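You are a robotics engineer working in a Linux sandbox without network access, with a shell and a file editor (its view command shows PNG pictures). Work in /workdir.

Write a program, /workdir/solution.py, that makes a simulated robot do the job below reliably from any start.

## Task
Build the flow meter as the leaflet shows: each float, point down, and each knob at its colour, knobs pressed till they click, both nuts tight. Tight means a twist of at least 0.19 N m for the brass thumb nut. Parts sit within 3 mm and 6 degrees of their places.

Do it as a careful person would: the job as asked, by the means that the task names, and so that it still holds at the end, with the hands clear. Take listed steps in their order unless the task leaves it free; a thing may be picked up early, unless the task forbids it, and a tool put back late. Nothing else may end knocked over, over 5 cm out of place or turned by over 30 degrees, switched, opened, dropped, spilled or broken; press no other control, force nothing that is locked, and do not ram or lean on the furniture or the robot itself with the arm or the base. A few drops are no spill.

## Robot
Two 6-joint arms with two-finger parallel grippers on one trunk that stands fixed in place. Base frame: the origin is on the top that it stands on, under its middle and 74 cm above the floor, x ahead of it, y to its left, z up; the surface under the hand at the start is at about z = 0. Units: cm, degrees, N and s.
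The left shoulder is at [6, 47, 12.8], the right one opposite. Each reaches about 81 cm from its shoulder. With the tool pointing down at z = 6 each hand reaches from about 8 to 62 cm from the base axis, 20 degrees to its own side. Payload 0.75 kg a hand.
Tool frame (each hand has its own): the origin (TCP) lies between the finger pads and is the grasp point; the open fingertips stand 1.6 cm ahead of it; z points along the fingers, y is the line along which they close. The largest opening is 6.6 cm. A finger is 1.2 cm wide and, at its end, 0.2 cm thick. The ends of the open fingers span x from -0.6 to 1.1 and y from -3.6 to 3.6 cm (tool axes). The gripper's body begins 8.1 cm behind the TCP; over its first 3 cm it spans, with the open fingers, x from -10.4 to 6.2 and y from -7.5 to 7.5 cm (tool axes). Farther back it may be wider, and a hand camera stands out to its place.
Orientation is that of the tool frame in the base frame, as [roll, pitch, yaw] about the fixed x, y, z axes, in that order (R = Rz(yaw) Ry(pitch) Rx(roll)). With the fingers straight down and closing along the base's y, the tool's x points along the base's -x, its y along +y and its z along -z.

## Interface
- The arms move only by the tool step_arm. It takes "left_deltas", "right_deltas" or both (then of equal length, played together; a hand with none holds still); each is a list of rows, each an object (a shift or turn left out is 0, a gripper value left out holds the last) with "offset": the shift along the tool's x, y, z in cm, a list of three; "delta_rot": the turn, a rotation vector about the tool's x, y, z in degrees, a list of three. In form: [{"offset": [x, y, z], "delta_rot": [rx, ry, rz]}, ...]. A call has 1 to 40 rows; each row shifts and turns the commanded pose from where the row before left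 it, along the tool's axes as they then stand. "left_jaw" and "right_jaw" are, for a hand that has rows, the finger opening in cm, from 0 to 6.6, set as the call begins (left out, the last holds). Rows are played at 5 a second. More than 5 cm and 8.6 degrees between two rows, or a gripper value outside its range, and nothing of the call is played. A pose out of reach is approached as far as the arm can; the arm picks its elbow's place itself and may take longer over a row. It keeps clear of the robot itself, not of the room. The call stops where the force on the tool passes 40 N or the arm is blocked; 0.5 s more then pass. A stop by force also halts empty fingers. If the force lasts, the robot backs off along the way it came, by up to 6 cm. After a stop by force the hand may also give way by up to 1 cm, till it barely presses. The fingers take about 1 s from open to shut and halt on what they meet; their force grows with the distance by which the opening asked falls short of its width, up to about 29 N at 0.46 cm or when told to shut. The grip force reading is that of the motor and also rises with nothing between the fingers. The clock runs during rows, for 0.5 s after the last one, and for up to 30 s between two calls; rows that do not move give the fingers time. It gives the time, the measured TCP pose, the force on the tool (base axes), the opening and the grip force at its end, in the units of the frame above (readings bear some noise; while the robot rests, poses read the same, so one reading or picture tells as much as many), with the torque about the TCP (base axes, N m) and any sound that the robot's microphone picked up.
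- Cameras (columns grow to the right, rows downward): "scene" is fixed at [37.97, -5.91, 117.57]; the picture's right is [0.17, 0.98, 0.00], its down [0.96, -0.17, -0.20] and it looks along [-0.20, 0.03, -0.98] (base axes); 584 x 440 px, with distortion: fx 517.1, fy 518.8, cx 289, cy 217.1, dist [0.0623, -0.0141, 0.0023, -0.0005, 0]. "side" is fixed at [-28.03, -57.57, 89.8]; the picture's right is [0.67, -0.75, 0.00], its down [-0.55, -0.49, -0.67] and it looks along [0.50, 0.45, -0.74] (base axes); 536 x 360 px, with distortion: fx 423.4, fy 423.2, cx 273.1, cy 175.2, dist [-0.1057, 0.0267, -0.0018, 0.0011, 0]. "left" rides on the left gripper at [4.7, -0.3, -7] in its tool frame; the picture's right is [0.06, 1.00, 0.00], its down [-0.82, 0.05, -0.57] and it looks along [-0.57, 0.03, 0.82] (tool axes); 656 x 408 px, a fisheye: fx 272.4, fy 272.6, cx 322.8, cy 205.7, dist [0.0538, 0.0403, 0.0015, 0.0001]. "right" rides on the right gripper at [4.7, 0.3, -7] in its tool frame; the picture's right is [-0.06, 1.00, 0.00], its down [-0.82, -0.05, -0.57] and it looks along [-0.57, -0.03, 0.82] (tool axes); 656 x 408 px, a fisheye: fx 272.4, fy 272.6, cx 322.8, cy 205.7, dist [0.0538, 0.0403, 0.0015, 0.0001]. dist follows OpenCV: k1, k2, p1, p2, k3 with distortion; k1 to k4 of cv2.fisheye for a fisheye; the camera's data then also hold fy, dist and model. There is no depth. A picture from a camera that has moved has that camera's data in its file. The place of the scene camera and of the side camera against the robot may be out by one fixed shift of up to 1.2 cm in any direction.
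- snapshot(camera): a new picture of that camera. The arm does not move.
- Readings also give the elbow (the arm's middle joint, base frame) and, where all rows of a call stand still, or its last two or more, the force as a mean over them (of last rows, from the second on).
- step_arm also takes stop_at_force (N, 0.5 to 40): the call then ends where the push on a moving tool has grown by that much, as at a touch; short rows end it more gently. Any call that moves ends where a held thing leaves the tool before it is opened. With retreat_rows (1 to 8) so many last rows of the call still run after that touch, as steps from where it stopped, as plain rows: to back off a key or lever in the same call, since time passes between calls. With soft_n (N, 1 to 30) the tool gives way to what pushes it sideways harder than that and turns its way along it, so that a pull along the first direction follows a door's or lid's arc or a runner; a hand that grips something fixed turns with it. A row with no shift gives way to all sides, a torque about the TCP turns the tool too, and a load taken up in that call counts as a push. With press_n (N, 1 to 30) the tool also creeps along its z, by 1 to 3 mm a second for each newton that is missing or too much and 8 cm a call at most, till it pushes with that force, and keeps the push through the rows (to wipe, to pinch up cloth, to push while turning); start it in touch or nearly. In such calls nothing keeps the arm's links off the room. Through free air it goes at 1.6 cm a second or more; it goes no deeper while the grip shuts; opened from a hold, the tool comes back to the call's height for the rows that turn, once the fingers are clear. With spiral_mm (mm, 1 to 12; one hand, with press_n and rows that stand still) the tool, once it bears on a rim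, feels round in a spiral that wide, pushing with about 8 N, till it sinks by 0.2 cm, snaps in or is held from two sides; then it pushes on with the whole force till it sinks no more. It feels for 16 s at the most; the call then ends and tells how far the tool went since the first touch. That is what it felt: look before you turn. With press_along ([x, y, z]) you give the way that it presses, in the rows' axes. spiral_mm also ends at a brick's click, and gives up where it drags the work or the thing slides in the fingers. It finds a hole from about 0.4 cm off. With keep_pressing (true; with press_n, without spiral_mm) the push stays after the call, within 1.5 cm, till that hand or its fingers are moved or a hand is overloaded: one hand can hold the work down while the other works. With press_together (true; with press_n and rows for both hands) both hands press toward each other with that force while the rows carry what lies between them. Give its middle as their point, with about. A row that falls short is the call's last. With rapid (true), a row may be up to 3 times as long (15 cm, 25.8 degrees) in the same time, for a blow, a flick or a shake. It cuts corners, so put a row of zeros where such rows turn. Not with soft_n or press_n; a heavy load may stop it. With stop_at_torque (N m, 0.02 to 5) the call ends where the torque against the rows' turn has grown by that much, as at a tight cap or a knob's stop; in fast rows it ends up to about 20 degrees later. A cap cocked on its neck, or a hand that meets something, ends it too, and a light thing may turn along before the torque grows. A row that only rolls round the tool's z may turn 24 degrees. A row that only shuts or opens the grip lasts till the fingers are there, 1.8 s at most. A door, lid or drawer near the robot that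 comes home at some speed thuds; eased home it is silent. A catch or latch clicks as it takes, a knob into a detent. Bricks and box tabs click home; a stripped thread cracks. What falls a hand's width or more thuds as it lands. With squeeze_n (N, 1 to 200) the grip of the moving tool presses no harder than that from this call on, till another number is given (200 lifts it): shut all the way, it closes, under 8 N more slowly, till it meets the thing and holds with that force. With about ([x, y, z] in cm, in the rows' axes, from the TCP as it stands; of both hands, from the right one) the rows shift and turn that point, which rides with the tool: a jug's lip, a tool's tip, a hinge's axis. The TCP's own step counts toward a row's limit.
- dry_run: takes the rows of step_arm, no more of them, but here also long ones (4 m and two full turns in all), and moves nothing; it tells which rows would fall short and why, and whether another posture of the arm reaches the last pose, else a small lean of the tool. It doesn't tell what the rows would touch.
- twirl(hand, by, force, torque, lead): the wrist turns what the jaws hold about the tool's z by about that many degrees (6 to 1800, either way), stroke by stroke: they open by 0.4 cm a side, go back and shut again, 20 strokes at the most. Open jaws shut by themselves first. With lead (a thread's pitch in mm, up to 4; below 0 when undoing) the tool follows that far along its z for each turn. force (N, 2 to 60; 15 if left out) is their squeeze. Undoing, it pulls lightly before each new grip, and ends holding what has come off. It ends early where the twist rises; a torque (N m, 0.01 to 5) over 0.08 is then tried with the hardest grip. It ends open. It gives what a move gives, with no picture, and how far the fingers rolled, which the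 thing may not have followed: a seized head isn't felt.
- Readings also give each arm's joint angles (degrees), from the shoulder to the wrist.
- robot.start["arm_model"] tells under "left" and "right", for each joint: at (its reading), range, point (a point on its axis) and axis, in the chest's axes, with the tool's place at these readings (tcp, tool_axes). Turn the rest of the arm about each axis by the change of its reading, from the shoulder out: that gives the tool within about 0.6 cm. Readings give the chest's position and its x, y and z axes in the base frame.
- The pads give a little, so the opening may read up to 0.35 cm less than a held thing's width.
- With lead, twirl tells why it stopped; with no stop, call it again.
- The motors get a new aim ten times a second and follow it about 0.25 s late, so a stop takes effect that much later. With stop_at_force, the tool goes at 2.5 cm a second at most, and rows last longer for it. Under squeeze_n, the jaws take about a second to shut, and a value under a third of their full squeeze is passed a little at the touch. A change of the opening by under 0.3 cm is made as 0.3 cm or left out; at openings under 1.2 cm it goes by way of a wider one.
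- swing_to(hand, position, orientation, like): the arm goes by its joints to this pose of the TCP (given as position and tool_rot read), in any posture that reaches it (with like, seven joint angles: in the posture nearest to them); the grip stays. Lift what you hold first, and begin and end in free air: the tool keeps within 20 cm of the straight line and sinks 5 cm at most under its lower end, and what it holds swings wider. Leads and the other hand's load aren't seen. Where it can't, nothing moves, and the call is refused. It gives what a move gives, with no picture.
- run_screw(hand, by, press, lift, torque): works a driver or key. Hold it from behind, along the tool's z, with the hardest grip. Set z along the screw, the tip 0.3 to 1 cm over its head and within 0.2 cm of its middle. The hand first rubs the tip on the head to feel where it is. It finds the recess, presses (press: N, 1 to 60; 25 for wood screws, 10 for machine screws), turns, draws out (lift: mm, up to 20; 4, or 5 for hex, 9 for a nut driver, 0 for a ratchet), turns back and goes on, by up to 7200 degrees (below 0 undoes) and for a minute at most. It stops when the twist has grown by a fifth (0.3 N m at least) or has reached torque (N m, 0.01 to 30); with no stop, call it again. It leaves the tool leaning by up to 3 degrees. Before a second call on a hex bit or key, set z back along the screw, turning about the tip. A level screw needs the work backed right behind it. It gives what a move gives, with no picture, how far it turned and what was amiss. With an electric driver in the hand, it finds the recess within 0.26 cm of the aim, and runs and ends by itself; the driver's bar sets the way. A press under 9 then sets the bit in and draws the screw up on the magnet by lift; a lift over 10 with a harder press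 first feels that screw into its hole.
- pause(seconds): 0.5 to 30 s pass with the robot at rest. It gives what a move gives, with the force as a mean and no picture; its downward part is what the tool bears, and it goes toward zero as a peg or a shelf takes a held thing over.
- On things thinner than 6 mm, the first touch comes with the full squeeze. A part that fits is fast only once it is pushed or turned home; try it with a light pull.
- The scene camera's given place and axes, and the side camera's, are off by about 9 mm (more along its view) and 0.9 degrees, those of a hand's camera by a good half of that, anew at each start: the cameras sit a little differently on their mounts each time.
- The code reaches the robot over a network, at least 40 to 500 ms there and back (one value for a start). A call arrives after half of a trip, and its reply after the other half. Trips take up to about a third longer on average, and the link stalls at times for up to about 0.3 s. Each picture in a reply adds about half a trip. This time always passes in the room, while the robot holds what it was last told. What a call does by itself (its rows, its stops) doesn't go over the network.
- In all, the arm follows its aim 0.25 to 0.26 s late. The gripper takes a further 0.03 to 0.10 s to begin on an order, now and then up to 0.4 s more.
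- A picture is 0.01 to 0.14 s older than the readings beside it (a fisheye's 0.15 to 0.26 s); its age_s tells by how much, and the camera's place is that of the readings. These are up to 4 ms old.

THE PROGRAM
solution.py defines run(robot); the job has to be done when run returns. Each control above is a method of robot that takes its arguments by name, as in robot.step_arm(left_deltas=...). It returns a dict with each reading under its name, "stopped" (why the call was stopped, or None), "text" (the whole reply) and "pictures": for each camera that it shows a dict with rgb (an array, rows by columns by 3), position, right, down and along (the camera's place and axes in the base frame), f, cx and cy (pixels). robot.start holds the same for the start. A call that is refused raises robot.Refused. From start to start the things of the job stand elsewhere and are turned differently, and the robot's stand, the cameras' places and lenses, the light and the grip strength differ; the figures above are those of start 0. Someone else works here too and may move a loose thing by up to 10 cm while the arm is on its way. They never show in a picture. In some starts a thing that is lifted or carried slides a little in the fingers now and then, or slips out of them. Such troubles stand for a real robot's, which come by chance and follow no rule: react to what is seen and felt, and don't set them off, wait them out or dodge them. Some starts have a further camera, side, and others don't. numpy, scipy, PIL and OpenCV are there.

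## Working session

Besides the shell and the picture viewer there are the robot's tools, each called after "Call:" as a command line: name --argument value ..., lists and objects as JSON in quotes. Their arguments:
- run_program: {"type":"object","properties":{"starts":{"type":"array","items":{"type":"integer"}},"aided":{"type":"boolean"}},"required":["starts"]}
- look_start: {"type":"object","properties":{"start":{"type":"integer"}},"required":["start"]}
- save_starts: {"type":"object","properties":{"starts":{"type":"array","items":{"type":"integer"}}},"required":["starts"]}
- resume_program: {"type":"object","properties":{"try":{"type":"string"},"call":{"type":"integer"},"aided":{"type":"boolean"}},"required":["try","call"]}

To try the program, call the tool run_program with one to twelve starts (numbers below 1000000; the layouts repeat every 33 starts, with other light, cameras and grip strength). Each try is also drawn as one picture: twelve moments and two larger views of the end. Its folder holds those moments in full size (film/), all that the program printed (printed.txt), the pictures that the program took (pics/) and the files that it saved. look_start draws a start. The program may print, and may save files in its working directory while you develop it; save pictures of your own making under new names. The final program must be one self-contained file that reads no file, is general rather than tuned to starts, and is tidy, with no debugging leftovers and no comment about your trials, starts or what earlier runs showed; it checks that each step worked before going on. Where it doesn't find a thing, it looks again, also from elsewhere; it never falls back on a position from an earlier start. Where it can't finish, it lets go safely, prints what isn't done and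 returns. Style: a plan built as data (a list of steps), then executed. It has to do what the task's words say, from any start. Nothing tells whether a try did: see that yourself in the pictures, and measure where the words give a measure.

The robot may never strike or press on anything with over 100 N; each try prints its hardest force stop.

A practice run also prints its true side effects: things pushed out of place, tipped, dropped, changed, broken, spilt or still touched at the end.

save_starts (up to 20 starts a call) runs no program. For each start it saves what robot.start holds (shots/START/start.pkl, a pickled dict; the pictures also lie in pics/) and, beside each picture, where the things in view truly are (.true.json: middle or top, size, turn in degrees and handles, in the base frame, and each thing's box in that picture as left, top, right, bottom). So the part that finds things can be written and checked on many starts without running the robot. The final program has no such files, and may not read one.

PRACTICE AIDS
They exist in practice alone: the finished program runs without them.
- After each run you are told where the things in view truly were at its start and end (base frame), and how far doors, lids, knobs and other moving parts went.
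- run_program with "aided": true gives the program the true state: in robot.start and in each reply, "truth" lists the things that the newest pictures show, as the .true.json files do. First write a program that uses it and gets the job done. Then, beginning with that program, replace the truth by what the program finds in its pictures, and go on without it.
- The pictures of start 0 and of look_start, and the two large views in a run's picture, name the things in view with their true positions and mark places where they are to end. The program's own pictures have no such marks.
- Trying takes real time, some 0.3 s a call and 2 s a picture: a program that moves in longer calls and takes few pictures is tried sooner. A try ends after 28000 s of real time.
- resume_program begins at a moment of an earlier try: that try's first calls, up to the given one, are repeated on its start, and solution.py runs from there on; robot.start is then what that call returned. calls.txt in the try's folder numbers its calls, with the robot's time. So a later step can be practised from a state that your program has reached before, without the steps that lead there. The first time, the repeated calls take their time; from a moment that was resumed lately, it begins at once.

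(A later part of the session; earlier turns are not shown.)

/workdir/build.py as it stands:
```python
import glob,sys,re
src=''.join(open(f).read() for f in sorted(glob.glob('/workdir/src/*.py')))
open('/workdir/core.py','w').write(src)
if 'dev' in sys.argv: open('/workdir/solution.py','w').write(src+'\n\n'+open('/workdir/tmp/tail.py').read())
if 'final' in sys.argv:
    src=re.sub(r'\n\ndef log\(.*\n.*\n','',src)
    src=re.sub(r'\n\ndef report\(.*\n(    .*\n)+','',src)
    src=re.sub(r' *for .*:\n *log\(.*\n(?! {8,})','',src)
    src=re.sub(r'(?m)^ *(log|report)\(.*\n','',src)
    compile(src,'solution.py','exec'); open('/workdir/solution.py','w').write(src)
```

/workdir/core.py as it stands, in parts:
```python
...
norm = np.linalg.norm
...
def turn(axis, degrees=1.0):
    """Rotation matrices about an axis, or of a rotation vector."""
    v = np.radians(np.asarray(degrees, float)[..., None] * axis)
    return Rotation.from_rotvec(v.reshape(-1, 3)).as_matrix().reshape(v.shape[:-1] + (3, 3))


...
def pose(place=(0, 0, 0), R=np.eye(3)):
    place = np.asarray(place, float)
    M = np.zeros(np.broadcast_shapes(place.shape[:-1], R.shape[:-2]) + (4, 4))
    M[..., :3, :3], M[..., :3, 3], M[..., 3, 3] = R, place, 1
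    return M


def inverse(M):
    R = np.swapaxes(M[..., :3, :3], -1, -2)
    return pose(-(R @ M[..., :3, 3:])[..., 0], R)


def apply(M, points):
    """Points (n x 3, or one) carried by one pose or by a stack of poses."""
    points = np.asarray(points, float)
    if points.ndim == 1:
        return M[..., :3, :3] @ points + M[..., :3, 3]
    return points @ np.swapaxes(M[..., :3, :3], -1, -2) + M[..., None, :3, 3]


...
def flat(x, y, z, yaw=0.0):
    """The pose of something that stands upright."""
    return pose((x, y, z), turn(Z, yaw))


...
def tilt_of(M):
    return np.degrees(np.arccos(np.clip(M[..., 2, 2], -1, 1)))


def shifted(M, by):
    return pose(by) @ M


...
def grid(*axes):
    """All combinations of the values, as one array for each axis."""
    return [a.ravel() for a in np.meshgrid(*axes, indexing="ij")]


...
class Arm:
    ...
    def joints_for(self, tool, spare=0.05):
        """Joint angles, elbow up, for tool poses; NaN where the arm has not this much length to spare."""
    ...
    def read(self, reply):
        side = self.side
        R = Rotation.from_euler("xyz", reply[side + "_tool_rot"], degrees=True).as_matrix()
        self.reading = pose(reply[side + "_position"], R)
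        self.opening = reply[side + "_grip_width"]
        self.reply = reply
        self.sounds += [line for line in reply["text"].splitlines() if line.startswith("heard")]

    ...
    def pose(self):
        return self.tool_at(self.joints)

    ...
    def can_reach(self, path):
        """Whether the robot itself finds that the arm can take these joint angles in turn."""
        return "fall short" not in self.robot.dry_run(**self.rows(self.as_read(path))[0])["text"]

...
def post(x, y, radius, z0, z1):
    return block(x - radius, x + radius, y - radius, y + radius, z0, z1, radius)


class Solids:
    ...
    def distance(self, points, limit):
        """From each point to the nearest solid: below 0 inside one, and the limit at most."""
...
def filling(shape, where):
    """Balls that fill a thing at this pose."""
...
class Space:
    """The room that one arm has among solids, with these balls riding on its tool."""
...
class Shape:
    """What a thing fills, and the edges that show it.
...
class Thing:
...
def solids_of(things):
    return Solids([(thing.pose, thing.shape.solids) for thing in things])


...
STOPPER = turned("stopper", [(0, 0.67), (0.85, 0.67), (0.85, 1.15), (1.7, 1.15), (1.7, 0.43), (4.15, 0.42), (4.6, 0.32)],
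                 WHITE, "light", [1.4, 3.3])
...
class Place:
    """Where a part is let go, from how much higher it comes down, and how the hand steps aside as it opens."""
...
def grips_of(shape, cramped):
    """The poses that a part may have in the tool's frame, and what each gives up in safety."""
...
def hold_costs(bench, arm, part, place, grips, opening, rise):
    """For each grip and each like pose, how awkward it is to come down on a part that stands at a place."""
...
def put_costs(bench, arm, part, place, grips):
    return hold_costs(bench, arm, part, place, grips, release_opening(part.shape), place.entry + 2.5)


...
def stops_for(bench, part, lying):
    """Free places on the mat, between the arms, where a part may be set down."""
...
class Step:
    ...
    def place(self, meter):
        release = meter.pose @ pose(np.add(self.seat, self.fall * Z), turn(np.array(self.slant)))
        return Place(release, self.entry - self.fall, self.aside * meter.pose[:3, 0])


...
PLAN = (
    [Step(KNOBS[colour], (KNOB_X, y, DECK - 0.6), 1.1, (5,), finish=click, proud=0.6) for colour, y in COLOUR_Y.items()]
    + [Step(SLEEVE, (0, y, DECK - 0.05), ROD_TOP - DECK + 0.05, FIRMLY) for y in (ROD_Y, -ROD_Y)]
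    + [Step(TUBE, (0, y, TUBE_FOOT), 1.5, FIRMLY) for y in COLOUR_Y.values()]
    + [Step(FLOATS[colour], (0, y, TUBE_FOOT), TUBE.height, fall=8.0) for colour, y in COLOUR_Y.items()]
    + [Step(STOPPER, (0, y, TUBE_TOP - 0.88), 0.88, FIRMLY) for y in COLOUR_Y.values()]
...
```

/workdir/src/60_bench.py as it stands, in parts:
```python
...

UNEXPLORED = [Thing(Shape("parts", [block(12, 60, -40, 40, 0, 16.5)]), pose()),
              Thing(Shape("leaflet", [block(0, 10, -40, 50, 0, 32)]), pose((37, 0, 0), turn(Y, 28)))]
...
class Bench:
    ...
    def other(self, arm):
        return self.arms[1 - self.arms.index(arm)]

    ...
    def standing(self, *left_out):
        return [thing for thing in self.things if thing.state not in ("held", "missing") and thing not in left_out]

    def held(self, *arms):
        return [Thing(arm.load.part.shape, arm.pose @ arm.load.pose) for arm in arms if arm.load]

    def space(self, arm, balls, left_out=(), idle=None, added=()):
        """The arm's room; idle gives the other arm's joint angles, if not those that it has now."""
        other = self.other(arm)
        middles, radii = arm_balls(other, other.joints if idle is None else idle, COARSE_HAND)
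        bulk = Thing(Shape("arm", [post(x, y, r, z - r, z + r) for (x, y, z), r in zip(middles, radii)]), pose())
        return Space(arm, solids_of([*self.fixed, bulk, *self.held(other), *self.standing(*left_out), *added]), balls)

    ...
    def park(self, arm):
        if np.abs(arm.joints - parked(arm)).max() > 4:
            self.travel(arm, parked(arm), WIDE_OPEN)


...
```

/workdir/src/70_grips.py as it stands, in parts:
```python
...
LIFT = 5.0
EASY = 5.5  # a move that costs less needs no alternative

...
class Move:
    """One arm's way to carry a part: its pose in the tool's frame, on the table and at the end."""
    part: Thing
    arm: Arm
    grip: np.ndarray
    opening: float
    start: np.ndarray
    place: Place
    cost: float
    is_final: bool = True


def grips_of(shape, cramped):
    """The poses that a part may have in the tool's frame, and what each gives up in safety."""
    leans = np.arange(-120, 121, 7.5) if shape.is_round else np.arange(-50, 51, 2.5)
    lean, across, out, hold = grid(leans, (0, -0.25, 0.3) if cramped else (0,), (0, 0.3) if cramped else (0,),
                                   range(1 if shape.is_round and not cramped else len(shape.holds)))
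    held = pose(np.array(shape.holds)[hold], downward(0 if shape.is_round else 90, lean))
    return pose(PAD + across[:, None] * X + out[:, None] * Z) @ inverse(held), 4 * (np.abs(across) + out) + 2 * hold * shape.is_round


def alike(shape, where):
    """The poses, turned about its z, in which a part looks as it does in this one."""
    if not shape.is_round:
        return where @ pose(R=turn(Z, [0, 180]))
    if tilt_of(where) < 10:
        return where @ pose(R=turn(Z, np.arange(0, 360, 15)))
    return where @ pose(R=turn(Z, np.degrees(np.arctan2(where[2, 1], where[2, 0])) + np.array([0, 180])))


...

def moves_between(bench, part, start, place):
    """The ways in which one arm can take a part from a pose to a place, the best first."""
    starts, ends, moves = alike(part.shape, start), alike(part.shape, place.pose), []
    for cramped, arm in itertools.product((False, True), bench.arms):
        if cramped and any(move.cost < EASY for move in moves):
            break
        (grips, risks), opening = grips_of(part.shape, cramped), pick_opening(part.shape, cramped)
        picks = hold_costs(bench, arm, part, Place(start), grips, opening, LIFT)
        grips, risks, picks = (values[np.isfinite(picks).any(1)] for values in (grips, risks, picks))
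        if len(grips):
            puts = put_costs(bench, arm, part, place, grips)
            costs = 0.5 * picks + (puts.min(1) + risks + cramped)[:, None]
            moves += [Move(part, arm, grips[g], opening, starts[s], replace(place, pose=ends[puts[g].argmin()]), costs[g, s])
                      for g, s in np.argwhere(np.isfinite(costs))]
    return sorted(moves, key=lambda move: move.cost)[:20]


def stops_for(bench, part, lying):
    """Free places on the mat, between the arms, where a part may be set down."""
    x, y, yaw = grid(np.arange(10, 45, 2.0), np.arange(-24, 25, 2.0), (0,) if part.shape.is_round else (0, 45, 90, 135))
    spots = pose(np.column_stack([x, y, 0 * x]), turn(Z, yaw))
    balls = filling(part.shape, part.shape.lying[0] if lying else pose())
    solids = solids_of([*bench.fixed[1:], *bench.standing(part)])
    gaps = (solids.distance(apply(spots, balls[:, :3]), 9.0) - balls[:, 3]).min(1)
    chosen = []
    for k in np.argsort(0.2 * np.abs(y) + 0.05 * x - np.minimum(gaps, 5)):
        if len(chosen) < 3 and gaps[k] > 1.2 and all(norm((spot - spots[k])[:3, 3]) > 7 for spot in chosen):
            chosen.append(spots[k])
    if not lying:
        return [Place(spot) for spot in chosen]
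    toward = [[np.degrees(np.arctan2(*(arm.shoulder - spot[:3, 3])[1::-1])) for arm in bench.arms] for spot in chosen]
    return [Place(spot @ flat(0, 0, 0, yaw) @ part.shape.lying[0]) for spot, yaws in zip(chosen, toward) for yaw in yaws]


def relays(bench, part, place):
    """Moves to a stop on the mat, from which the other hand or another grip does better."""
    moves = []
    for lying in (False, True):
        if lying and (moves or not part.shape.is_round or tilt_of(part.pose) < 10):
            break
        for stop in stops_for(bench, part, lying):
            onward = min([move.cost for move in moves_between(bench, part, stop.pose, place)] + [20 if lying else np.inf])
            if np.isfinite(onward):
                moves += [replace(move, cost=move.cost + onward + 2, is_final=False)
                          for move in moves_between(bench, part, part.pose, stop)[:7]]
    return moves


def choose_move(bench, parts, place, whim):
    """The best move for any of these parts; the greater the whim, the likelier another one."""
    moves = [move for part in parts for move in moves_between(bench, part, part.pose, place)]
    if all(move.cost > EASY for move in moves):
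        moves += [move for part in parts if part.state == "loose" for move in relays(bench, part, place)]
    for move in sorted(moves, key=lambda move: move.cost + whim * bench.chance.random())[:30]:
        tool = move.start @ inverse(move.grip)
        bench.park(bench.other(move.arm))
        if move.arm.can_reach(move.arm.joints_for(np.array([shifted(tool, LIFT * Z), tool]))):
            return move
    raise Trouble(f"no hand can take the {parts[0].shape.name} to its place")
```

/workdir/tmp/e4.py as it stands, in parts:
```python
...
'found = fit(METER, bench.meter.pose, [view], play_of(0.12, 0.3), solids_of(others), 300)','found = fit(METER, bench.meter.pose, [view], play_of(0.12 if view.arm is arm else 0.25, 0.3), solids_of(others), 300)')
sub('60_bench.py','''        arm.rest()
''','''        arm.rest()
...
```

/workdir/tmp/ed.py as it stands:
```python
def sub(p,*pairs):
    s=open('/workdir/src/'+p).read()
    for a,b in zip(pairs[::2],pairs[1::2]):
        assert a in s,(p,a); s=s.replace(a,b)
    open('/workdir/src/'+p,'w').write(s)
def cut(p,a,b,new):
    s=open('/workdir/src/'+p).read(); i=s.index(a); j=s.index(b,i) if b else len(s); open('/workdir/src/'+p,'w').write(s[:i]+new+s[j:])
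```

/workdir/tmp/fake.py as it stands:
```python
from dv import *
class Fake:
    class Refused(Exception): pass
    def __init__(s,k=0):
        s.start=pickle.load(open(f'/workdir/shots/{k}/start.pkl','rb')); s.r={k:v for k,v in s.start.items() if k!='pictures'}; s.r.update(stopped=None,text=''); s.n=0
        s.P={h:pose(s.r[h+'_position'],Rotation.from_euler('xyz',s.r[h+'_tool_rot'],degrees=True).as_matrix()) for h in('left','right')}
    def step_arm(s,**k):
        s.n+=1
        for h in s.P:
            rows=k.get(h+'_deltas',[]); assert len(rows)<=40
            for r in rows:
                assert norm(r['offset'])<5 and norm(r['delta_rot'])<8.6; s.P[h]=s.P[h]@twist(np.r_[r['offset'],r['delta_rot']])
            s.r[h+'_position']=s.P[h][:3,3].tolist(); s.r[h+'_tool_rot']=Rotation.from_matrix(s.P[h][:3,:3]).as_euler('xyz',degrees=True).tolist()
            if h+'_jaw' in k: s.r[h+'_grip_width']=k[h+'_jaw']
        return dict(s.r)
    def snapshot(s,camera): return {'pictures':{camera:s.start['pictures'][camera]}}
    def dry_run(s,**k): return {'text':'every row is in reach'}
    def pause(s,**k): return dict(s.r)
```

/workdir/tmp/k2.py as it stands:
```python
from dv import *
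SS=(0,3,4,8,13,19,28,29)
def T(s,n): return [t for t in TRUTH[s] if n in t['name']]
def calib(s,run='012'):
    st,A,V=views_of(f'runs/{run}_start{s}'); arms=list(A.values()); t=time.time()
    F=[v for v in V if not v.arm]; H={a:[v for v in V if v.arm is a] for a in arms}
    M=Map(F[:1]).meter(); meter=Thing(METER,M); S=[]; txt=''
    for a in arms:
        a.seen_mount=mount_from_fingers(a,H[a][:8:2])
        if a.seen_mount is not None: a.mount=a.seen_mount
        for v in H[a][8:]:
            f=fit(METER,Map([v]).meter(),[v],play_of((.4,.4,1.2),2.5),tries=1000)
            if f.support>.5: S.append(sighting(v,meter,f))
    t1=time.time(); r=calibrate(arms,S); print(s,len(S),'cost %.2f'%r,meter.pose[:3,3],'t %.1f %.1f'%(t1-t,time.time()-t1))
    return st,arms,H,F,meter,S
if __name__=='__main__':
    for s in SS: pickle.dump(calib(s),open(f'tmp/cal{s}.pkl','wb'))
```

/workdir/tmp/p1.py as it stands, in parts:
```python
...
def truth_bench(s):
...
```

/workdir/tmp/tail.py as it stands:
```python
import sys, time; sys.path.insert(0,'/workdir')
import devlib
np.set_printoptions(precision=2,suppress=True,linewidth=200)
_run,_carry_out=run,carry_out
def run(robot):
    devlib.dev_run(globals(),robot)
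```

```bash
cd /workdir && cat tmp/dr.py; echo ------; cat tmp/rg.py; echo ------; cat tmp/dv.py; echo -----; cat tmp/ds.py; echo ----; cat tmp/ed.py; ls runs/031_start0 | head -30
```

```text
from ds import *
def final_truth(run):
    st,calls=load('runs/'+run); n0=load_state(states(run)[-1])[2]; T=[]
    for n,kw,r in calls[n0-1:]:
        if isinstance(r,str): continue
        for t in r.get('truth') or []:
            if 'holder' not in t['name'] and not any(u['name']==t['name'] and norm(np.subtract(u['centre'],t['centre']))<1.5 for u in T): T.append(t)
    return T
if __name__=='__main__':
  for run in sys.argv[1:]:
    print(run); T=final_truth(run)
    if run.endswith('t0'): print(T[0])
    print('; '.join('%s %s t%s'%(t['name'].replace('valve ','').replace('outlet ','').replace('flow ','').replace('spacer ',''),','.join('%.0f'%c for c in t['centre'][:2])+',%.1f'%t['centre'][2],t.get('tilt')) for t in sorted(T,key=lambda t:t['name'].split()[-1])))
    print(' | '.join(' '.join(l.split()[2:]).replace('DROP ','').replace('[ ','[').replace("heard: ","") for l in open(f'runs/{run}/log.txt') if 'DROP' in l or 'TROUB' in l))
------
# finder regression: python3 tmp/rg.py "exec" runs...
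from ds import *
from multiprocessing import Pool
core.log=lambda *a: None
exec(sys.argv[1])
def one(run):
    S=states(run)
    if not S: return run+' no state'
    bench,k,n=load_state(S[0]); st,calls=load('runs/'+run); arms={a.side:a for a in bench.arms}; V=[]
    for i,(nm,kw,r) in enumerate(calls[:n]):
        if isinstance(r,str): continue
        if nm=='snapshot': V.append(View(r['pictures'][kw['camera']],arms[kw['camera']]))
        elif 'left_position' in r:
            for a in arms.values(): a.read(r)
    sv=Map(V); sv.leave_out([Thing(METER_BLOCKS,bench.meter.pose),*(t for t in bench.things if t.shape is LEAFLET)])
    sup={}; fp=core.find_parts
    def fp2(*a):
        r=fp(*a); sup.update({id(t.pose):f.support for t,f in r}); return r
    core.find_parts=fp2; t0=time.time(); take_stock(bench,sv); core.find_parts=fp
    m=bench.meter.pose[:3,3]; off=(m-np.array([round((m[0]-2)/5)*5+2,round(m[1]/5)*5,0]))*[1,1,0]
    T=TRUTH[int(run.split('start')[1])%33]; out=[]
    for p in bench.things:
        if p.state=='missing': out.append(p.shape.name+' MISSING')
        if p.state!='loose': continue
        if p.shape is NUT: out.append('nut %.2f'%sup[id(p.pose)]); continue
        C=[t for t in T if all(x in t['name'] for x in p.shape.name.split()) and 'holder' not in t['name']]
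        e=min(norm(p.middle-off-t['centre']) for t in C) if C else -1
        if e>.3 or e<0 or p.shape is STOPPER or sup.get(id(p.pose),1)<.7: out.append('%s e%.2f s%.2f t%.0f'%(p.shape.name,e,sup.get(id(p.pose),0),tilt_of(p.pose)))
    return '%s %.0fs: '%(run,time.time()-t0)+', '.join(out)
if __name__=='__main__':
    with Pool(4) as p:
        for r in p.imap(one,sys.argv[2:]): print(r)
------
import sys,pickle,time; sys.path.insert(0,'/workdir'); sys.path.insert(0,'/workdir/tmp')
from core import *
import core; View.known=(None,None)
from devlib import *
from plot import *
np.set_printoptions(precision=2,suppress=True,linewidth=220)
class St:
    def __init__(s,st): s.start=st
def views_of(path):
    st,calls=load(path); A={h:Arm(St(st),h) for h in('left','right')}; V=[]
    for i,(n,kw,r) in enumerate(calls):
        if isinstance(r,str): continue
        if n=='snapshot':
            c=kw['camera']; v=View(r['pictures'][c],A.get(c)); v.call=i+1; v.truth=r.get('truth'); V.append(v)
        elif 'left_position' in r:
            for a in A.values(): a.read(r)
    return st,A,V
def show(view,items,sc=2,crop=None,hiders=None,gamma=1,label=''):
    im=cv2.resize(np.uint8(255*(view.rgb[:,:,::-1]/255)**gamma),None,fx=sc,fy=sc,interpolation=cv2.INTER_CUBIC); allu=[]
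    for (sh,wh),col in zip(items,[(255,0,255),(0,255,255),(255,255,0)]*20):
        e=visible_edges(sh,wh,view,hiders); uv=view.project(apply(wh,e[:,:3])); allu+=list(uv)
        for u in uv: cv2.circle(im,tuple(np.round(((u+.5)*sc-.5)*8).astype(int)),7,col,-1,cv2.LINE_AA,3)
    if crop:
        c=np.mean(allu,0) if allu else np.array(view.rgb.shape[1::-1])/2
        im=cv2.getRectSubPix(im,(int(crop[0]*sc),int(crop[1]*sc)),tuple(np.round(c*sc).tolist()))
    cv2.putText(im,label,(3,14),0,.5,(0,255,255)); return im
TRUTH={s:list(t.values()) if isinstance(t,dict) else t for s,t in pickle.load(open('/workdir/tmp/allt.pkl','rb')).items()}
def shape_fit(model,p,obs,sp,rounds=4,reaches=(4,2.5,1.6,1.6,1.6,1.6,1.6,1.6),own=True,verbose=True):
    """obs: list of groups [prior pose, spread, pose, [(view, world->cam matrix)...]]; model(p,view)->Shape"""
    p=np.array(p,float); p0=p.copy(); n=len(p)
    for rd in range(rounds):
        H=np.diag(1/np.square(sp)); g=H@(p0-p); keep=[]; rs=[]; ws=[]
        for o in obs:
            JJ=[];rr=[];ww=[]
            for v,C in o[3]:
                tc=C@o[2]; eye=inverse(tc)[:3,3]
                def ed(q):
                    s=model(q,v); return s.edges if s.profile is None else np.vstack([s.edges,s.silhouette(eye)])
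                E=ed(p); vis=model(p,v).outline(eye); m=(np.abs(E[:,None,:3]-vis[None,:,:3]).sum(-1)<1e-9).any(1)
                P=apply(tc,E[:,:3]); m&=v.within(v.pixels(P))&(P[:,2]>0)
                if own: m&=~v.behind_fingers(P,0.08)
                if len(o)>4 and o[4] is not None: m&=~hidden(o[4],apply(o[2],E[:,:3]),inverse(C)[:3,3],0.05)
                if m.sum()<5: continue
                e=E[m]; uv,nm=edge_pixels(e,tc,v); off,stg=find_edges(v,uv,nm,e[:,9:],reaches[rd])
                sl=1e3*((v.pixels(apply(tc,e[:,None,:3]+1e-3*np.eye(3)))-uv[:,None])*nm[:,None]).sum(-1)
                Jp=[]
                for i in range(n):
                    E2=ed(p+1e-5*np.eye(n)[i]); Jp.append(((E2[m,:3]-e[:,:3])*sl).sum(1)/1e-5 if len(E2)==len(E) else np.zeros(len(e)))
                JJ.append(np.c_[sl,np.radians(np.cross(e[:,:3],sl)),np.array(Jp).T]); rr.append(off); ww.append(stg/(1+(off/(.5*reaches[rd]))**2)**2)
            if not JJ: continue
            J=np.vstack(JJ); r=np.concatenate(rr); w=np.concatenate(ww); rs.append(r); ws.append(w); N=J.T@(J*w[:,None]); b=J.T@(w*r)
            Pr=np.diag(1/np.square(np.maximum(o[1],1e-4))); A=N[:6,:6]+Pr; bb=b[:6]-Pr@twist_of(inverse(o[0])@o[2]); B=N[:6,6:]
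            H=H+N[6:,6:]-B.T@np.linalg.solve(A,B); g=g+b[6:]-B.T@np.linalg.solve(A,bb); keep.append((o,A,B,bb))
        d=np.linalg.solve(H,g); p=p+d
        for o,A,B,bb in keep: o[2]=o[2]@twist(np.linalg.solve(A,bb-B@d))
        r=np.concatenate(rs); w=np.concatenate(ws)
    if verbose: print('rms',np.sqrt((w*r*r).sum()/w.sum()).round(3),'support',w.mean().round(2),'\np ',p.round(3).tolist(),'\nsd',(.3*np.sqrt(np.diag(np.linalg.inv(H)))).round(3).tolist())
    return p
def old_views(path):
    st,log=pickle.load(open(path+'/log.pkl','rb')); A={h:Arm(St(st),h) for h in('left','right')}; V=[]
    for l in log:
        if l[0]=='pic': A[l[1]].read(l[3]); V.append(View(l[2],A[l[1]]))
    return st,A,V
-----
# data set of in-hand pictures: (run, call, shape name, view, nominal load pose, true slide, hiders' things)
from dv import *
import glob
def states(run): return sorted(glob.glob('runs/%s/state_*.pkl'%run),key=lambda p:float(p.split('state_')[1][:-4]))
SH={'knob':KNOBS,'float':FLOATS,'stopper':STOPPER,'sleeve':SLEEVE,'tube':TUBE,'plate':PLATE,'bar':BAR}
def build(run):
    st,calls=load('runs/'+run); S=[load_state(f) for f in states(run)]; out=[]
    bench=S[0][0]; arms={a.side:a for a in bench.arms}
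    m=bench.meter.pose[:3,3]; off=(m-np.array([round((m[0]-2)/5)*5+2,round(m[1]/5)*5,0]))*[1,1,0]
    last=None; hold={}
    for i,(n,kw,r) in enumerate(calls):
        if isinstance(r,str) or i+1<S[0][2]: continue
        b,k,_=[s for s in S if s[2]<=i][-1] if i>=S[0][2] else S[0]
        if n=='snapshot':
            a=arms[kw['camera']]; last=View(r['pictures'][a.side],a)
            if a.side in hold:
                sh,g,i0,things=hold[a.side]; out.append(dict(run=run,call=i+1,grip_call=i0,name=sh.name,view=last,grip=g,things=things))
        elif 'left_position' in r:
            for a in arms.values():
                a.read(r)
                if kw.get(a.side+'_jaw')==0 and a.opening>.12 and len(kw[a.side+'_deltas'])==1 and calls[i-1][0]=='snapshot':
                    sh=PLAN[k].shape; C=[t for t in b.things if t.shape is sh and t.state in('loose','racked')]
                    if not C: continue
                    t=min(C,key=lambda t:norm((t.middle-a.pose[:3,3])[:2]))
                    if norm((t.middle-a.pose[:3,3])[:2])>3.5 or tilt_of(t.pose)>10: continue
                    if t.state=='racked': w=locate(b,last,t,.2,0)
                    else: w=fit(sh,t.pose,[last],resting_play(sh,t.pose,.25,3),None,600).pose
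                    hold[a.side]=(sh,centred(sh,inverse(a.pose)@w),i+1,[(x.shape.name,x.pose) for x in b.standing(t)])
                elif kw.get(a.side+'_jaw',0)>0: hold.pop(a.side,None)
    return out
def shapes(): return {v.name:v for v in shapes_of(core)}
if __name__=='__main__':
    core.log=lambda *a: None
    D=[]
    for run in sys.argv[2:]:
        d=build(run); D+=d; print(run,len(d))
    for d in D: d['view'].arm.robot=None; d['view'].arm.reply=None; d['view'].arm.load=None
    pickle.dump(D,open(sys.argv[1],'wb'))
----
def sub(p,*pairs):
    s=open('/workdir/src/'+p).read()
    for a,b in zip(pairs[::2],pairs[1::2]):
        assert a in s,(p,a); s=s.replace(a,b)
    open('/workdir/src/'+p,'w').write(s)
def cut(p,a,b,new):
    s=open('/workdir/src/'+p).read(); i=s.index(a); j=s.index(b,i) if b else len(s); open('/workdir/src/'+p,'w').write(s[:i]+new+s[j:])
calls.pkl
calls.txt
film
film.png
log.txt
pics
printed.txt
solution.py
state_708.6.pkl
```

```bash
cd /workdir/tmp && cat > e1.py <<'E'
from ed import *
sub('60_bench.py',
'''UNEXPLORED = [''','''# The robot lets no hand come nearer than this to the axis of an arm's foot.
KEEP_OUT = Shape("room round a foot", [post(0, 0, 10.6, 0, 8.4)])

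UNEXPLORED = [''',
'''        return Space(arm, solids_of([*self.fixed, bulk, *self.held(other), *self.standing(*left_out), *added]), balls)''',
'''        robot = [bulk, Thing(KEEP_OUT, pose(arm.shoulder * [1, 1, 0])), *self.held(other)]
        return Space(arm, solids_of([*self.fixed, *robot, *self.standing(*left_out), *added]), balls)''')
sub('70_grips.py',
'''    is_final: bool = True

''','''    is_final: bool = True

    @property
    def tool(self):
        return self.start @ inverse(self.grip)

''',
'''    return sorted(moves, key=lambda move: move.cost)[:20]
''','''    chosen, turns = [], np.zeros((0, 3, 3))
    for move in sorted(moves, key=lambda move: move.cost)[:1500]:
        R = move.tool[:3, :3]
        if len(chosen) < 20 and not (norm(turns - R, axis=(1, 2)) < 0.3)[[m.arm is move.arm for m in chosen]].any():
            chosen.append(move)
            turns = np.vstack([turns, R[None]])
    return chosen
''',
'''        tool = move.start @ inverse(move.grip)
        bench.park(bench.other(move.arm))
        if move.arm.can_reach(move.arm.joints_for(np.array([shifted(tool, LIFT * Z), tool]))):''',
'''        bench.park(bench.other(move.arm))
        if move.arm.can_reach(move.arm.joints_for(np.array([shifted(move.tool, LIFT * Z), move.tool]))):''')
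cut('70_grips.py','    chosen, turns = [], np.zeros((0, 3, 3))','\n\ndef stops_for','''    return unlike(sorted(moves, key=lambda move: move.cost), 20)
''')
sub('70_grips.py','def moves_between(','''def unlike(moves, count):
    """The first so many moves, leaving out those that come to the part much as an earlier one does."""
    chosen, left = [], np.ones(len(moves), bool)
    approaches = np.array([[*move.tool[:3, :3].ravel(), move.arm.outward] for move in moves])
    while left.any() and len(chosen) < count:
        chosen.append(moves[left.argmax()])
        left &= norm(approaches - approaches[left.argmax()], axis=1) > 0.3
    return chosen


def moves_between(''')
sub('70_grips.py','return unlike(sorted(moves, key=lambda move: move.cost), 20)','return varied(sorted(moves, key=lambda move: move.cost)[:2000], 20)','def unlike(','def varied(')
E
python3 e1.py; cd ..; python3 build.py; cat tmp/p1.py | head -50
```

```text
from fake import *
from k2 import T
def truth_bench(s):
    b=Bench(Fake(s)); st=b.robot.start; v=View(st['pictures']['scene'])
    import os
    f=f'/workdir/tmp/lay{s}.pkl'
    if not os.path.exists(f):
        B=pickle.load(open('/workdir/tmp/bases.pkl','rb'))[s]; m=Map([v]); lf=m.leaflet(); m.leave_out([Thing(LEAFLET,lf)])
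        pickle.dump((B,lf,[x for x in m.blobs('yellow',7)]),open(f,'wb'))
    B,lf,yb=pickle.load(open(f,'rb')); xy=np.array(B[:3,3][:2] if np.shape(B)==(4,4) else B[:2],float)
    b.meter=Thing(METER,flat(round((xy[0]-2)/5)*5+2,round(xy[1]/5)*5,0))
    t=T(s,'tube'); A=flat(*np.mean([x['centre'][:2] for x in t],0),0,t[0]['yaw']+90); t=T(s,'sleeve'); B=flat(*np.mean([x['centre'][:2] for x in t],0),0,t[0]['yaw']+90); t=T(s,'bar')[0]; C=flat(*t['centre'][:2],0,t['yaw']+90)
    racks=[Thing(TUBE_RACK,A),Thing(SLEEVE_RACK,B)]
    b.things=[b.meter,*racks,*contents(racks[0]),*contents(racks[1]),Thing(BAR,C,'loose')]
    if 36<lf[0,3]<56: b.things.append(Thing(LEAFLET,lf))
    for t in TRUTH[s]:
        n=t['name'].split(); sh={'knob':KNOBS.get(n[0]),'float':FLOATS.get(n[0]),'stopper':STOPPER}.get(n[-1])
        if sh: b.things.append(Thing(sh,pose(t['centre'],turn(Z,t['yaw'])@turn(Y,t.get('tilt',0)))@pose(-sh.middle),'loose'))
    yb=[x for x in yb if x[1]<b.meter.pose[1,3]+5 and solids_of(b.things+b.fixed).distance(x+.9*Z,3)>.8][:2]
    b.things+=[Thing(NUT,pose(x),'loose') for x in yb]
    return b
if __name__=='__main__':
  for s in map(int,sys.argv[1:]):
    b=truth_bench(s); t0=time.time(); out=''
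    for st in PLAN:
        pl=st.place(b.meter); c=[t for t in b.things if t.shape is st.shape and t.state!='placed']
        if not c: out+=' ?'; continue
        out+=' '+st.shape.name.split()[-1][:2]+':'
        for k in range(3):
            try: m=choose_move(b,c,pl,0)
            except Trouble: out+='NONE'; t=c[0]; break
            t=m.part
            if m.cost>4 or not m.is_final: out+='%s%.0f,%.0f/%.0f'%(m.arm.side[0].upper(),180-tilt_of(m.start@inverse(m.grip)),180-tilt_of(m.place.pose@inverse(m.grip)),m.cost)
            if m.is_final: break
            t.pose=m.place.pose; out+='>'
        t.pose=b.meter.pose@pose(st.seat); t.state='placed'
        if out.endswith(':'): out=out[:-4]
    print(s,b.meter.pose[:2,3].astype(int),out,'%.0fs'%(time.time()-t0),flush=True)
```

```bash
cd /workdir/tmp && (timeout 560 python3 p1.py 16 12 3 8 11 14 15 17 18 > o1.txt 2>&1 &) ; timeout 560 python3 p1.py 21 22 25 26 27 31 32 20 23 > o2.txt 2>&1; sleep 5; cat o1.txt o2.txt
```

```text
16 [27 10]  fl:L0,0/4 nu:R0,0/4> ? 33s
12 [32 10]  pl:R28,24/6 ba:R0,0/4> nu:R0,0/4> ? 33s
3 [32  0]  st:R15,1/23>R1,1/22>R1,1/22> ? 22s
8 [22  0]  nu:R8,8/5 ? 17s
11 [32 10]  pl:R28,24/6 ba:L27,27/5 nu:R0,0/4> ? 40s
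14 [32  0]  nu:R22,22/4 ? 12s
15 [32 10]  fl:L0,0/4 pl:R27,24/6 ba:R0,0/4> ? 29s
17 [32  0]  nu:R22,22/4 ? ? 14s
18 [32 10]  st:R15,15/5 pl:R28,24/6 ba:R27,27/5 nu:R0,0/4> ? 44s
21 [32 10]  pl:R28,24/6 ba:L27,27/5 nu:R0,0/4> ? 37s
22 [32  0]  ? 11s
25 [32 10]  fl:L0,0/4 st:R0,0/3> pl:R27,24/6 ba:L22,22/5 nu:R0,0/4> ? 66s
26 [32  5]  nu:R0,0/4> ? 28s
27 [27  0]  fl:L8,7/4 ? 18s
31 [32 10]  fl:L15,15/5 pl:R27,24/6 ba:R27,27/5 nu:R0,0/4> ? 41s
32 [32 10]  pl:R27,24/6 ba:R0,0/4> ? 29s
20 [22  5]  nu:R0,0/4> ? 19s
23 [ 32 -10]  fl:L0,0/4> ? 6s
```

```bash
cd /workdir/tmp && cat > q3.py <<'E'
from p1 import *
b=truth_bench(3)
part=[t for t in b.things if t.shape is STOPPER and tilt_of(t.pose)>10][0]; print(part.pose, tilt_of(part.pose)); print(STOPPER.lying)
for st in stops_for(b,part,False):
    m=moves_between(b,part,part.pose,st); print(st.pose[:3,3],len(m),[round(x.cost,1) for x in m[:3]])
    m=moves_between(b,part,st.pose,PLAN[12].place(b.meter)); print('  onward',len(m),[round(x.cost,1) for x in m[:3]])
for st in stops_for(b,part,True):
    m=moves_between(b,part,st.pose,PLAN[12].place(b.meter)); print(st.pose[:3,3],len(m),[round(x.cost,1) for x in m[:3]])
    m=moves_between(b,part,st.pose,stops_for(b,part,False)[0]); print('  up',len(m),[round(x.cost,1) for x in m[:3]])
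E
python3 q3.py
```

```text
[[ -0.    -0.41  -0.91  20.7 ]
 [  0.    -0.91   0.41 -41.54]
 [ -1.     0.     0.     1.1 ]
 [  0.     0.     0.     1.  ]] 89.99999999999999
[array([[-0.28,  0.  ,  0.96, -2.21],
       [ 0.  ,  1.  ,  0.  ,  0.  ],
       [-0.96,  0.  , -0.28,  1.57],
       [ 0.  ,  0.  ,  0.  ,  1.  ]]), array([[ 0.  ,  0.  ,  1.  , -2.3 ],
       [ 0.  ,  1.  ,  0.  ,  0.  ],
       [-1.  ,  0.  ,  0.  ,  1.15],
       [ 0.  ,  0.  ,  0.  ,  1.  ]]), array([[ 0.49,  0.  ,  0.87, -2.  ],
       [ 0.  ,  1.  ,  0.  ,  0.  ],
       [-0.87,  0.  ,  0.49,  0.58],
       [ 0.  ,  0.  ,  0.  ,  1.  ]])]
[12. -2.  0.] 0 []
  onward 20 [np.float64(0.7), np.float64(0.7), np.float64(0.7)]
[20.  0.  0.] 0 []
  onward 20 [np.float64(0.7), np.float64(0.7), np.float64(0.7)]
[44.  0.  0.] 0 []
  onward 20 [np.float64(0.8), np.float64(0.8), np.float64(0.8)]
[14.36 -4.18  1.57] 0 []
  up 0 []
[14.39  0.18  1.57] 0 []
  up 0 []
[ 10.16 -10.21   1.57] 0 []
  up 0 []
[10.23 -5.8   1.57] 0 []
  up 0 []
[45.39 -1.72  1.57] 0 []
  up 0 []
[45.39  1.72  1.57] 0 []
  up 0 []
```

```bash
cd /workdir/tmp && cat > q3.py <<'E'
from p1 import *
b=truth_bench(3)
part=[t for t in b.things if t.shape is STOPPER and tilt_of(t.pose)>10][0]
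up=stops_for(b,part,False)[0]
grips,risks=grips_of(STOPPER,False); print(len(grips))
for st in stops_for(b,part,True)[:2]:
  for arm in b.arms:
    picks=hold_costs(b,arm,part,Place(st.pose),grips,3.7,LIFT).min(1); puts=put_costs(b,arm,part,up,grips).min(1); fin=put_costs(b,arm,part,PLAN[12].place(b.meter),grips).min(1)
    print(arm.side); print(np.round(picks,0)); print(np.round(puts,0)); print(np.round(fin))
E
python3 q3.py; timeout 500 python3 p1.py 19 29 30 28
```

```text
33
left
[ 1.  0.  0.  0.  1.  2.  4. inf inf inf inf inf inf inf inf inf inf inf inf inf inf inf inf inf inf inf inf inf inf inf inf inf inf]
[inf inf inf inf inf inf inf inf inf inf  7.  4.  3.  2.  1.  1.  1.  1.  1.  2.  3.  5.  7.  8. 14. inf inf inf inf inf inf inf inf]
[inf inf inf inf inf inf inf inf 10.  8.  6.  5.  3.  2.  2.  1.  1.  1.  1.  2.  3.  4.  6.  8. 10. inf inf inf inf inf inf inf inf]
right
[ 3.  2.  2.  3.  4.  5.  6. inf inf inf inf inf inf inf inf inf inf inf inf inf inf inf inf inf inf inf  3.  2.  1.  0.  0.  0.  1.]
[inf inf inf inf inf inf inf inf inf inf  7.  4.  3.  2.  1.  1.  1.  1.  1.  2.  3.  5.  7.  8. 13. inf inf inf inf inf inf inf inf]
[inf inf inf inf inf inf inf inf 10.  8.  6.  5.  3.  2.  2.  1.  1.  1.  1.  2.  3.  4.  6.  8. 10. inf inf inf inf inf inf inf inf]
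left
[ 3.  2.  2.  2.  3.  4. inf inf inf inf inf inf inf inf inf inf inf inf inf inf inf inf inf inf inf inf inf  2.  1.  0.  0.  0.  1.]
[inf inf inf inf inf inf inf inf inf inf  7.  4.  3.  2.  1.  1.  1.  1.  1.  2.  3.  5.  7.  8. 14. inf inf inf inf inf inf inf inf]
[inf inf inf inf inf inf inf inf 10.  8.  6.  5.  3.  2.  2.  1.  1.  1.  1.  2.  3.  4.  6.  8. 10. inf inf inf inf inf inf inf inf]
right
[ 1.  0.  0.  0.  1.  2. inf inf inf inf inf inf inf inf inf inf inf inf inf inf inf inf inf inf inf inf inf inf inf inf inf inf inf]
[inf inf inf inf inf inf inf inf inf inf  7.  4.  3.  2.  1.  1.  1.  1.  1.  2.  3.  5.  7.  8. 13. inf inf inf inf inf inf inf inf]
[inf inf inf inf inf inf inf inf 10.  8.  6.  5.  3.  2.  2.  1.  1.  1.  1.  2.  3.  4.  6.  8. 10. inf inf inf inf inf inf inf inf]
19 [32 10]  fl:L0,0/5 st:L30,60/12 pl:R28,24/6 ba:R0,0/4> nu:R0,0/4> ? 16s
29 [32 15]  st:R45,45/8 pl:R42,39/20 nu:L30,30/5 ? 16s
30 [32 -5]  fl:L15,15/4 fl:L22,22/5 st:L46,60/13 ? 5s
28 [32  0]  st:R8,60/16 ? 5s
```

```bash
cd /workdir/tmp && cat > e1.py <<'E'
from ed import *
cut('70_grips.py','def stops_for','def choose_move','''def stops_for(bench, part, lying):
    """Free places on the mat, between the arms, where a part may be stood or laid down."""
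    shape, ways = part.shape, [pose()]
    if lying:
        rest = min(shape.lying, key=lambda rest: abs(tilt_of(rest) - tilt_of(part.pose)))
        ways = [flat(0, 0, 0, yaw) @ rest for yaw in range(0, 360, 45 if shape.is_round else 360)]
    x, y, yaw = grid(np.arange(10, 45, 2.0), np.arange(-24, 25, 2.0), (0,) if shape.is_round else (0, 45, 90, 135))
    spots = pose(np.column_stack([x, y, 0 * x]), turn(Z, yaw))
    balls = np.vstack([filling(shape, way) for way in ways])
    solids = solids_of([*bench.fixed[1:], *bench.standing(part)])
    gaps = (solids.distance(apply(spots, balls[:, :3]), 9.0) - balls[:, 3]).min(1)
    chosen = []
    for k in np.argsort(0.2 * np.abs(y) + 0.05 * x - np.minimum(gaps, 5)):
        if len(chosen) < 3 and gaps[k] > 1.2 and all(norm((spot - spots[k])[:3, 3]) > 7 for spot in chosen):
            chosen.append(spots[k])
    return [Place(spot @ way) for spot in chosen for way in ways]


def least_cost(moves):
    return min([move.cost for move in moves], default=np.inf)


def relays(bench, part, place):
    """Moves to a stop on the mat, from which the other hand or another grip does better.

    A part that is far from upright may first have to be laid down another way round.
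    """
    def moves_via(start, stop, onward):
        moves = moves_between(bench, part, start, stop)[:7] if np.isfinite(onward) else []
        return [replace(move, cost=move.cost + onward + 2, is_final=False) for move in moves]

    stands = [(stop, least_cost(moves_between(bench, part, stop.pose, place))) for stop in stops_for(bench, part, False)]
    moves = [move for stand in stands for move in moves_via(part.pose, *stand)]
    if stands and part.shape.is_round and tilt_of(part.pose) > 10 and least_cost(moves) > HARD:
        for stop in stops_for(bench, part, True):
            if moves_via(part.pose, stop, 0):
                nearest = min(stands, key=lambda stand: norm((stand[0].pose - stop.pose)[:3, 3]))
                onward = moves_via(stop.pose, *nearest) + moves_between(bench, part, stop.pose, place)
                moves += moves_via(part.pose, stop, least_cost(onward))
    return moves


''')
sub('70_grips.py','EASY = 5.5  # a move that costs less needs no alternative','EASY, HARD = 5.5, 18  # costs from which a move is worth one, or two, stops on the way',
'np.arange(-120, 121, 7.5) if shape.is_round','np.arange(-180, 180, 7.5) if shape.is_round',
'    if tilt_of(where) < 10:\n        return where @','    if not 10 < tilt_of(where) < 170:\n        return where @',
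'''        if cramped and any(move.cost < EASY for move in moves):''','''        if cramped and least_cost(moves) < EASY:''',
'''    if all(move.cost > EASY for move in moves):
''','''    if least_cost(moves) > EASY:
''')
s=open('/workdir/src/70_grips.py').read()
lc='''def least_cost(moves):
    return min([move.cost for move in moves], default=np.inf)


'''
s=s.replace(lc,'').replace('def varied(',lc+'def varied(')
open('/workdir/src/70_grips.py','w').write(s)
E
python3 e1.py; cd ..; python3 build.py; cd tmp; timeout 500 python3 p1.py 3 19 29 30 28
```

```text
3 [32  0]  st:R8,8/12>L45,45/9 ? 32s
19 [32 10]  fl:L0,0/5 st:L30,60/12 pl:R28,24/6 ba:R0,0/4> nu:R0,0/4> ? 40s
29 [32 15]  st:R45,45/8 pl:R42,39/20 nu:L30,30/5 ? 18s
30 [32 -5]  fl:L15,15/4 fl:L22,22/5 st:L46,60/13 ? 16s
28 [32  0]  st:R1,7/11> ? 19s
```

```bash
cd /workdir && python3 build.py dev
```

```text
(no output)
```

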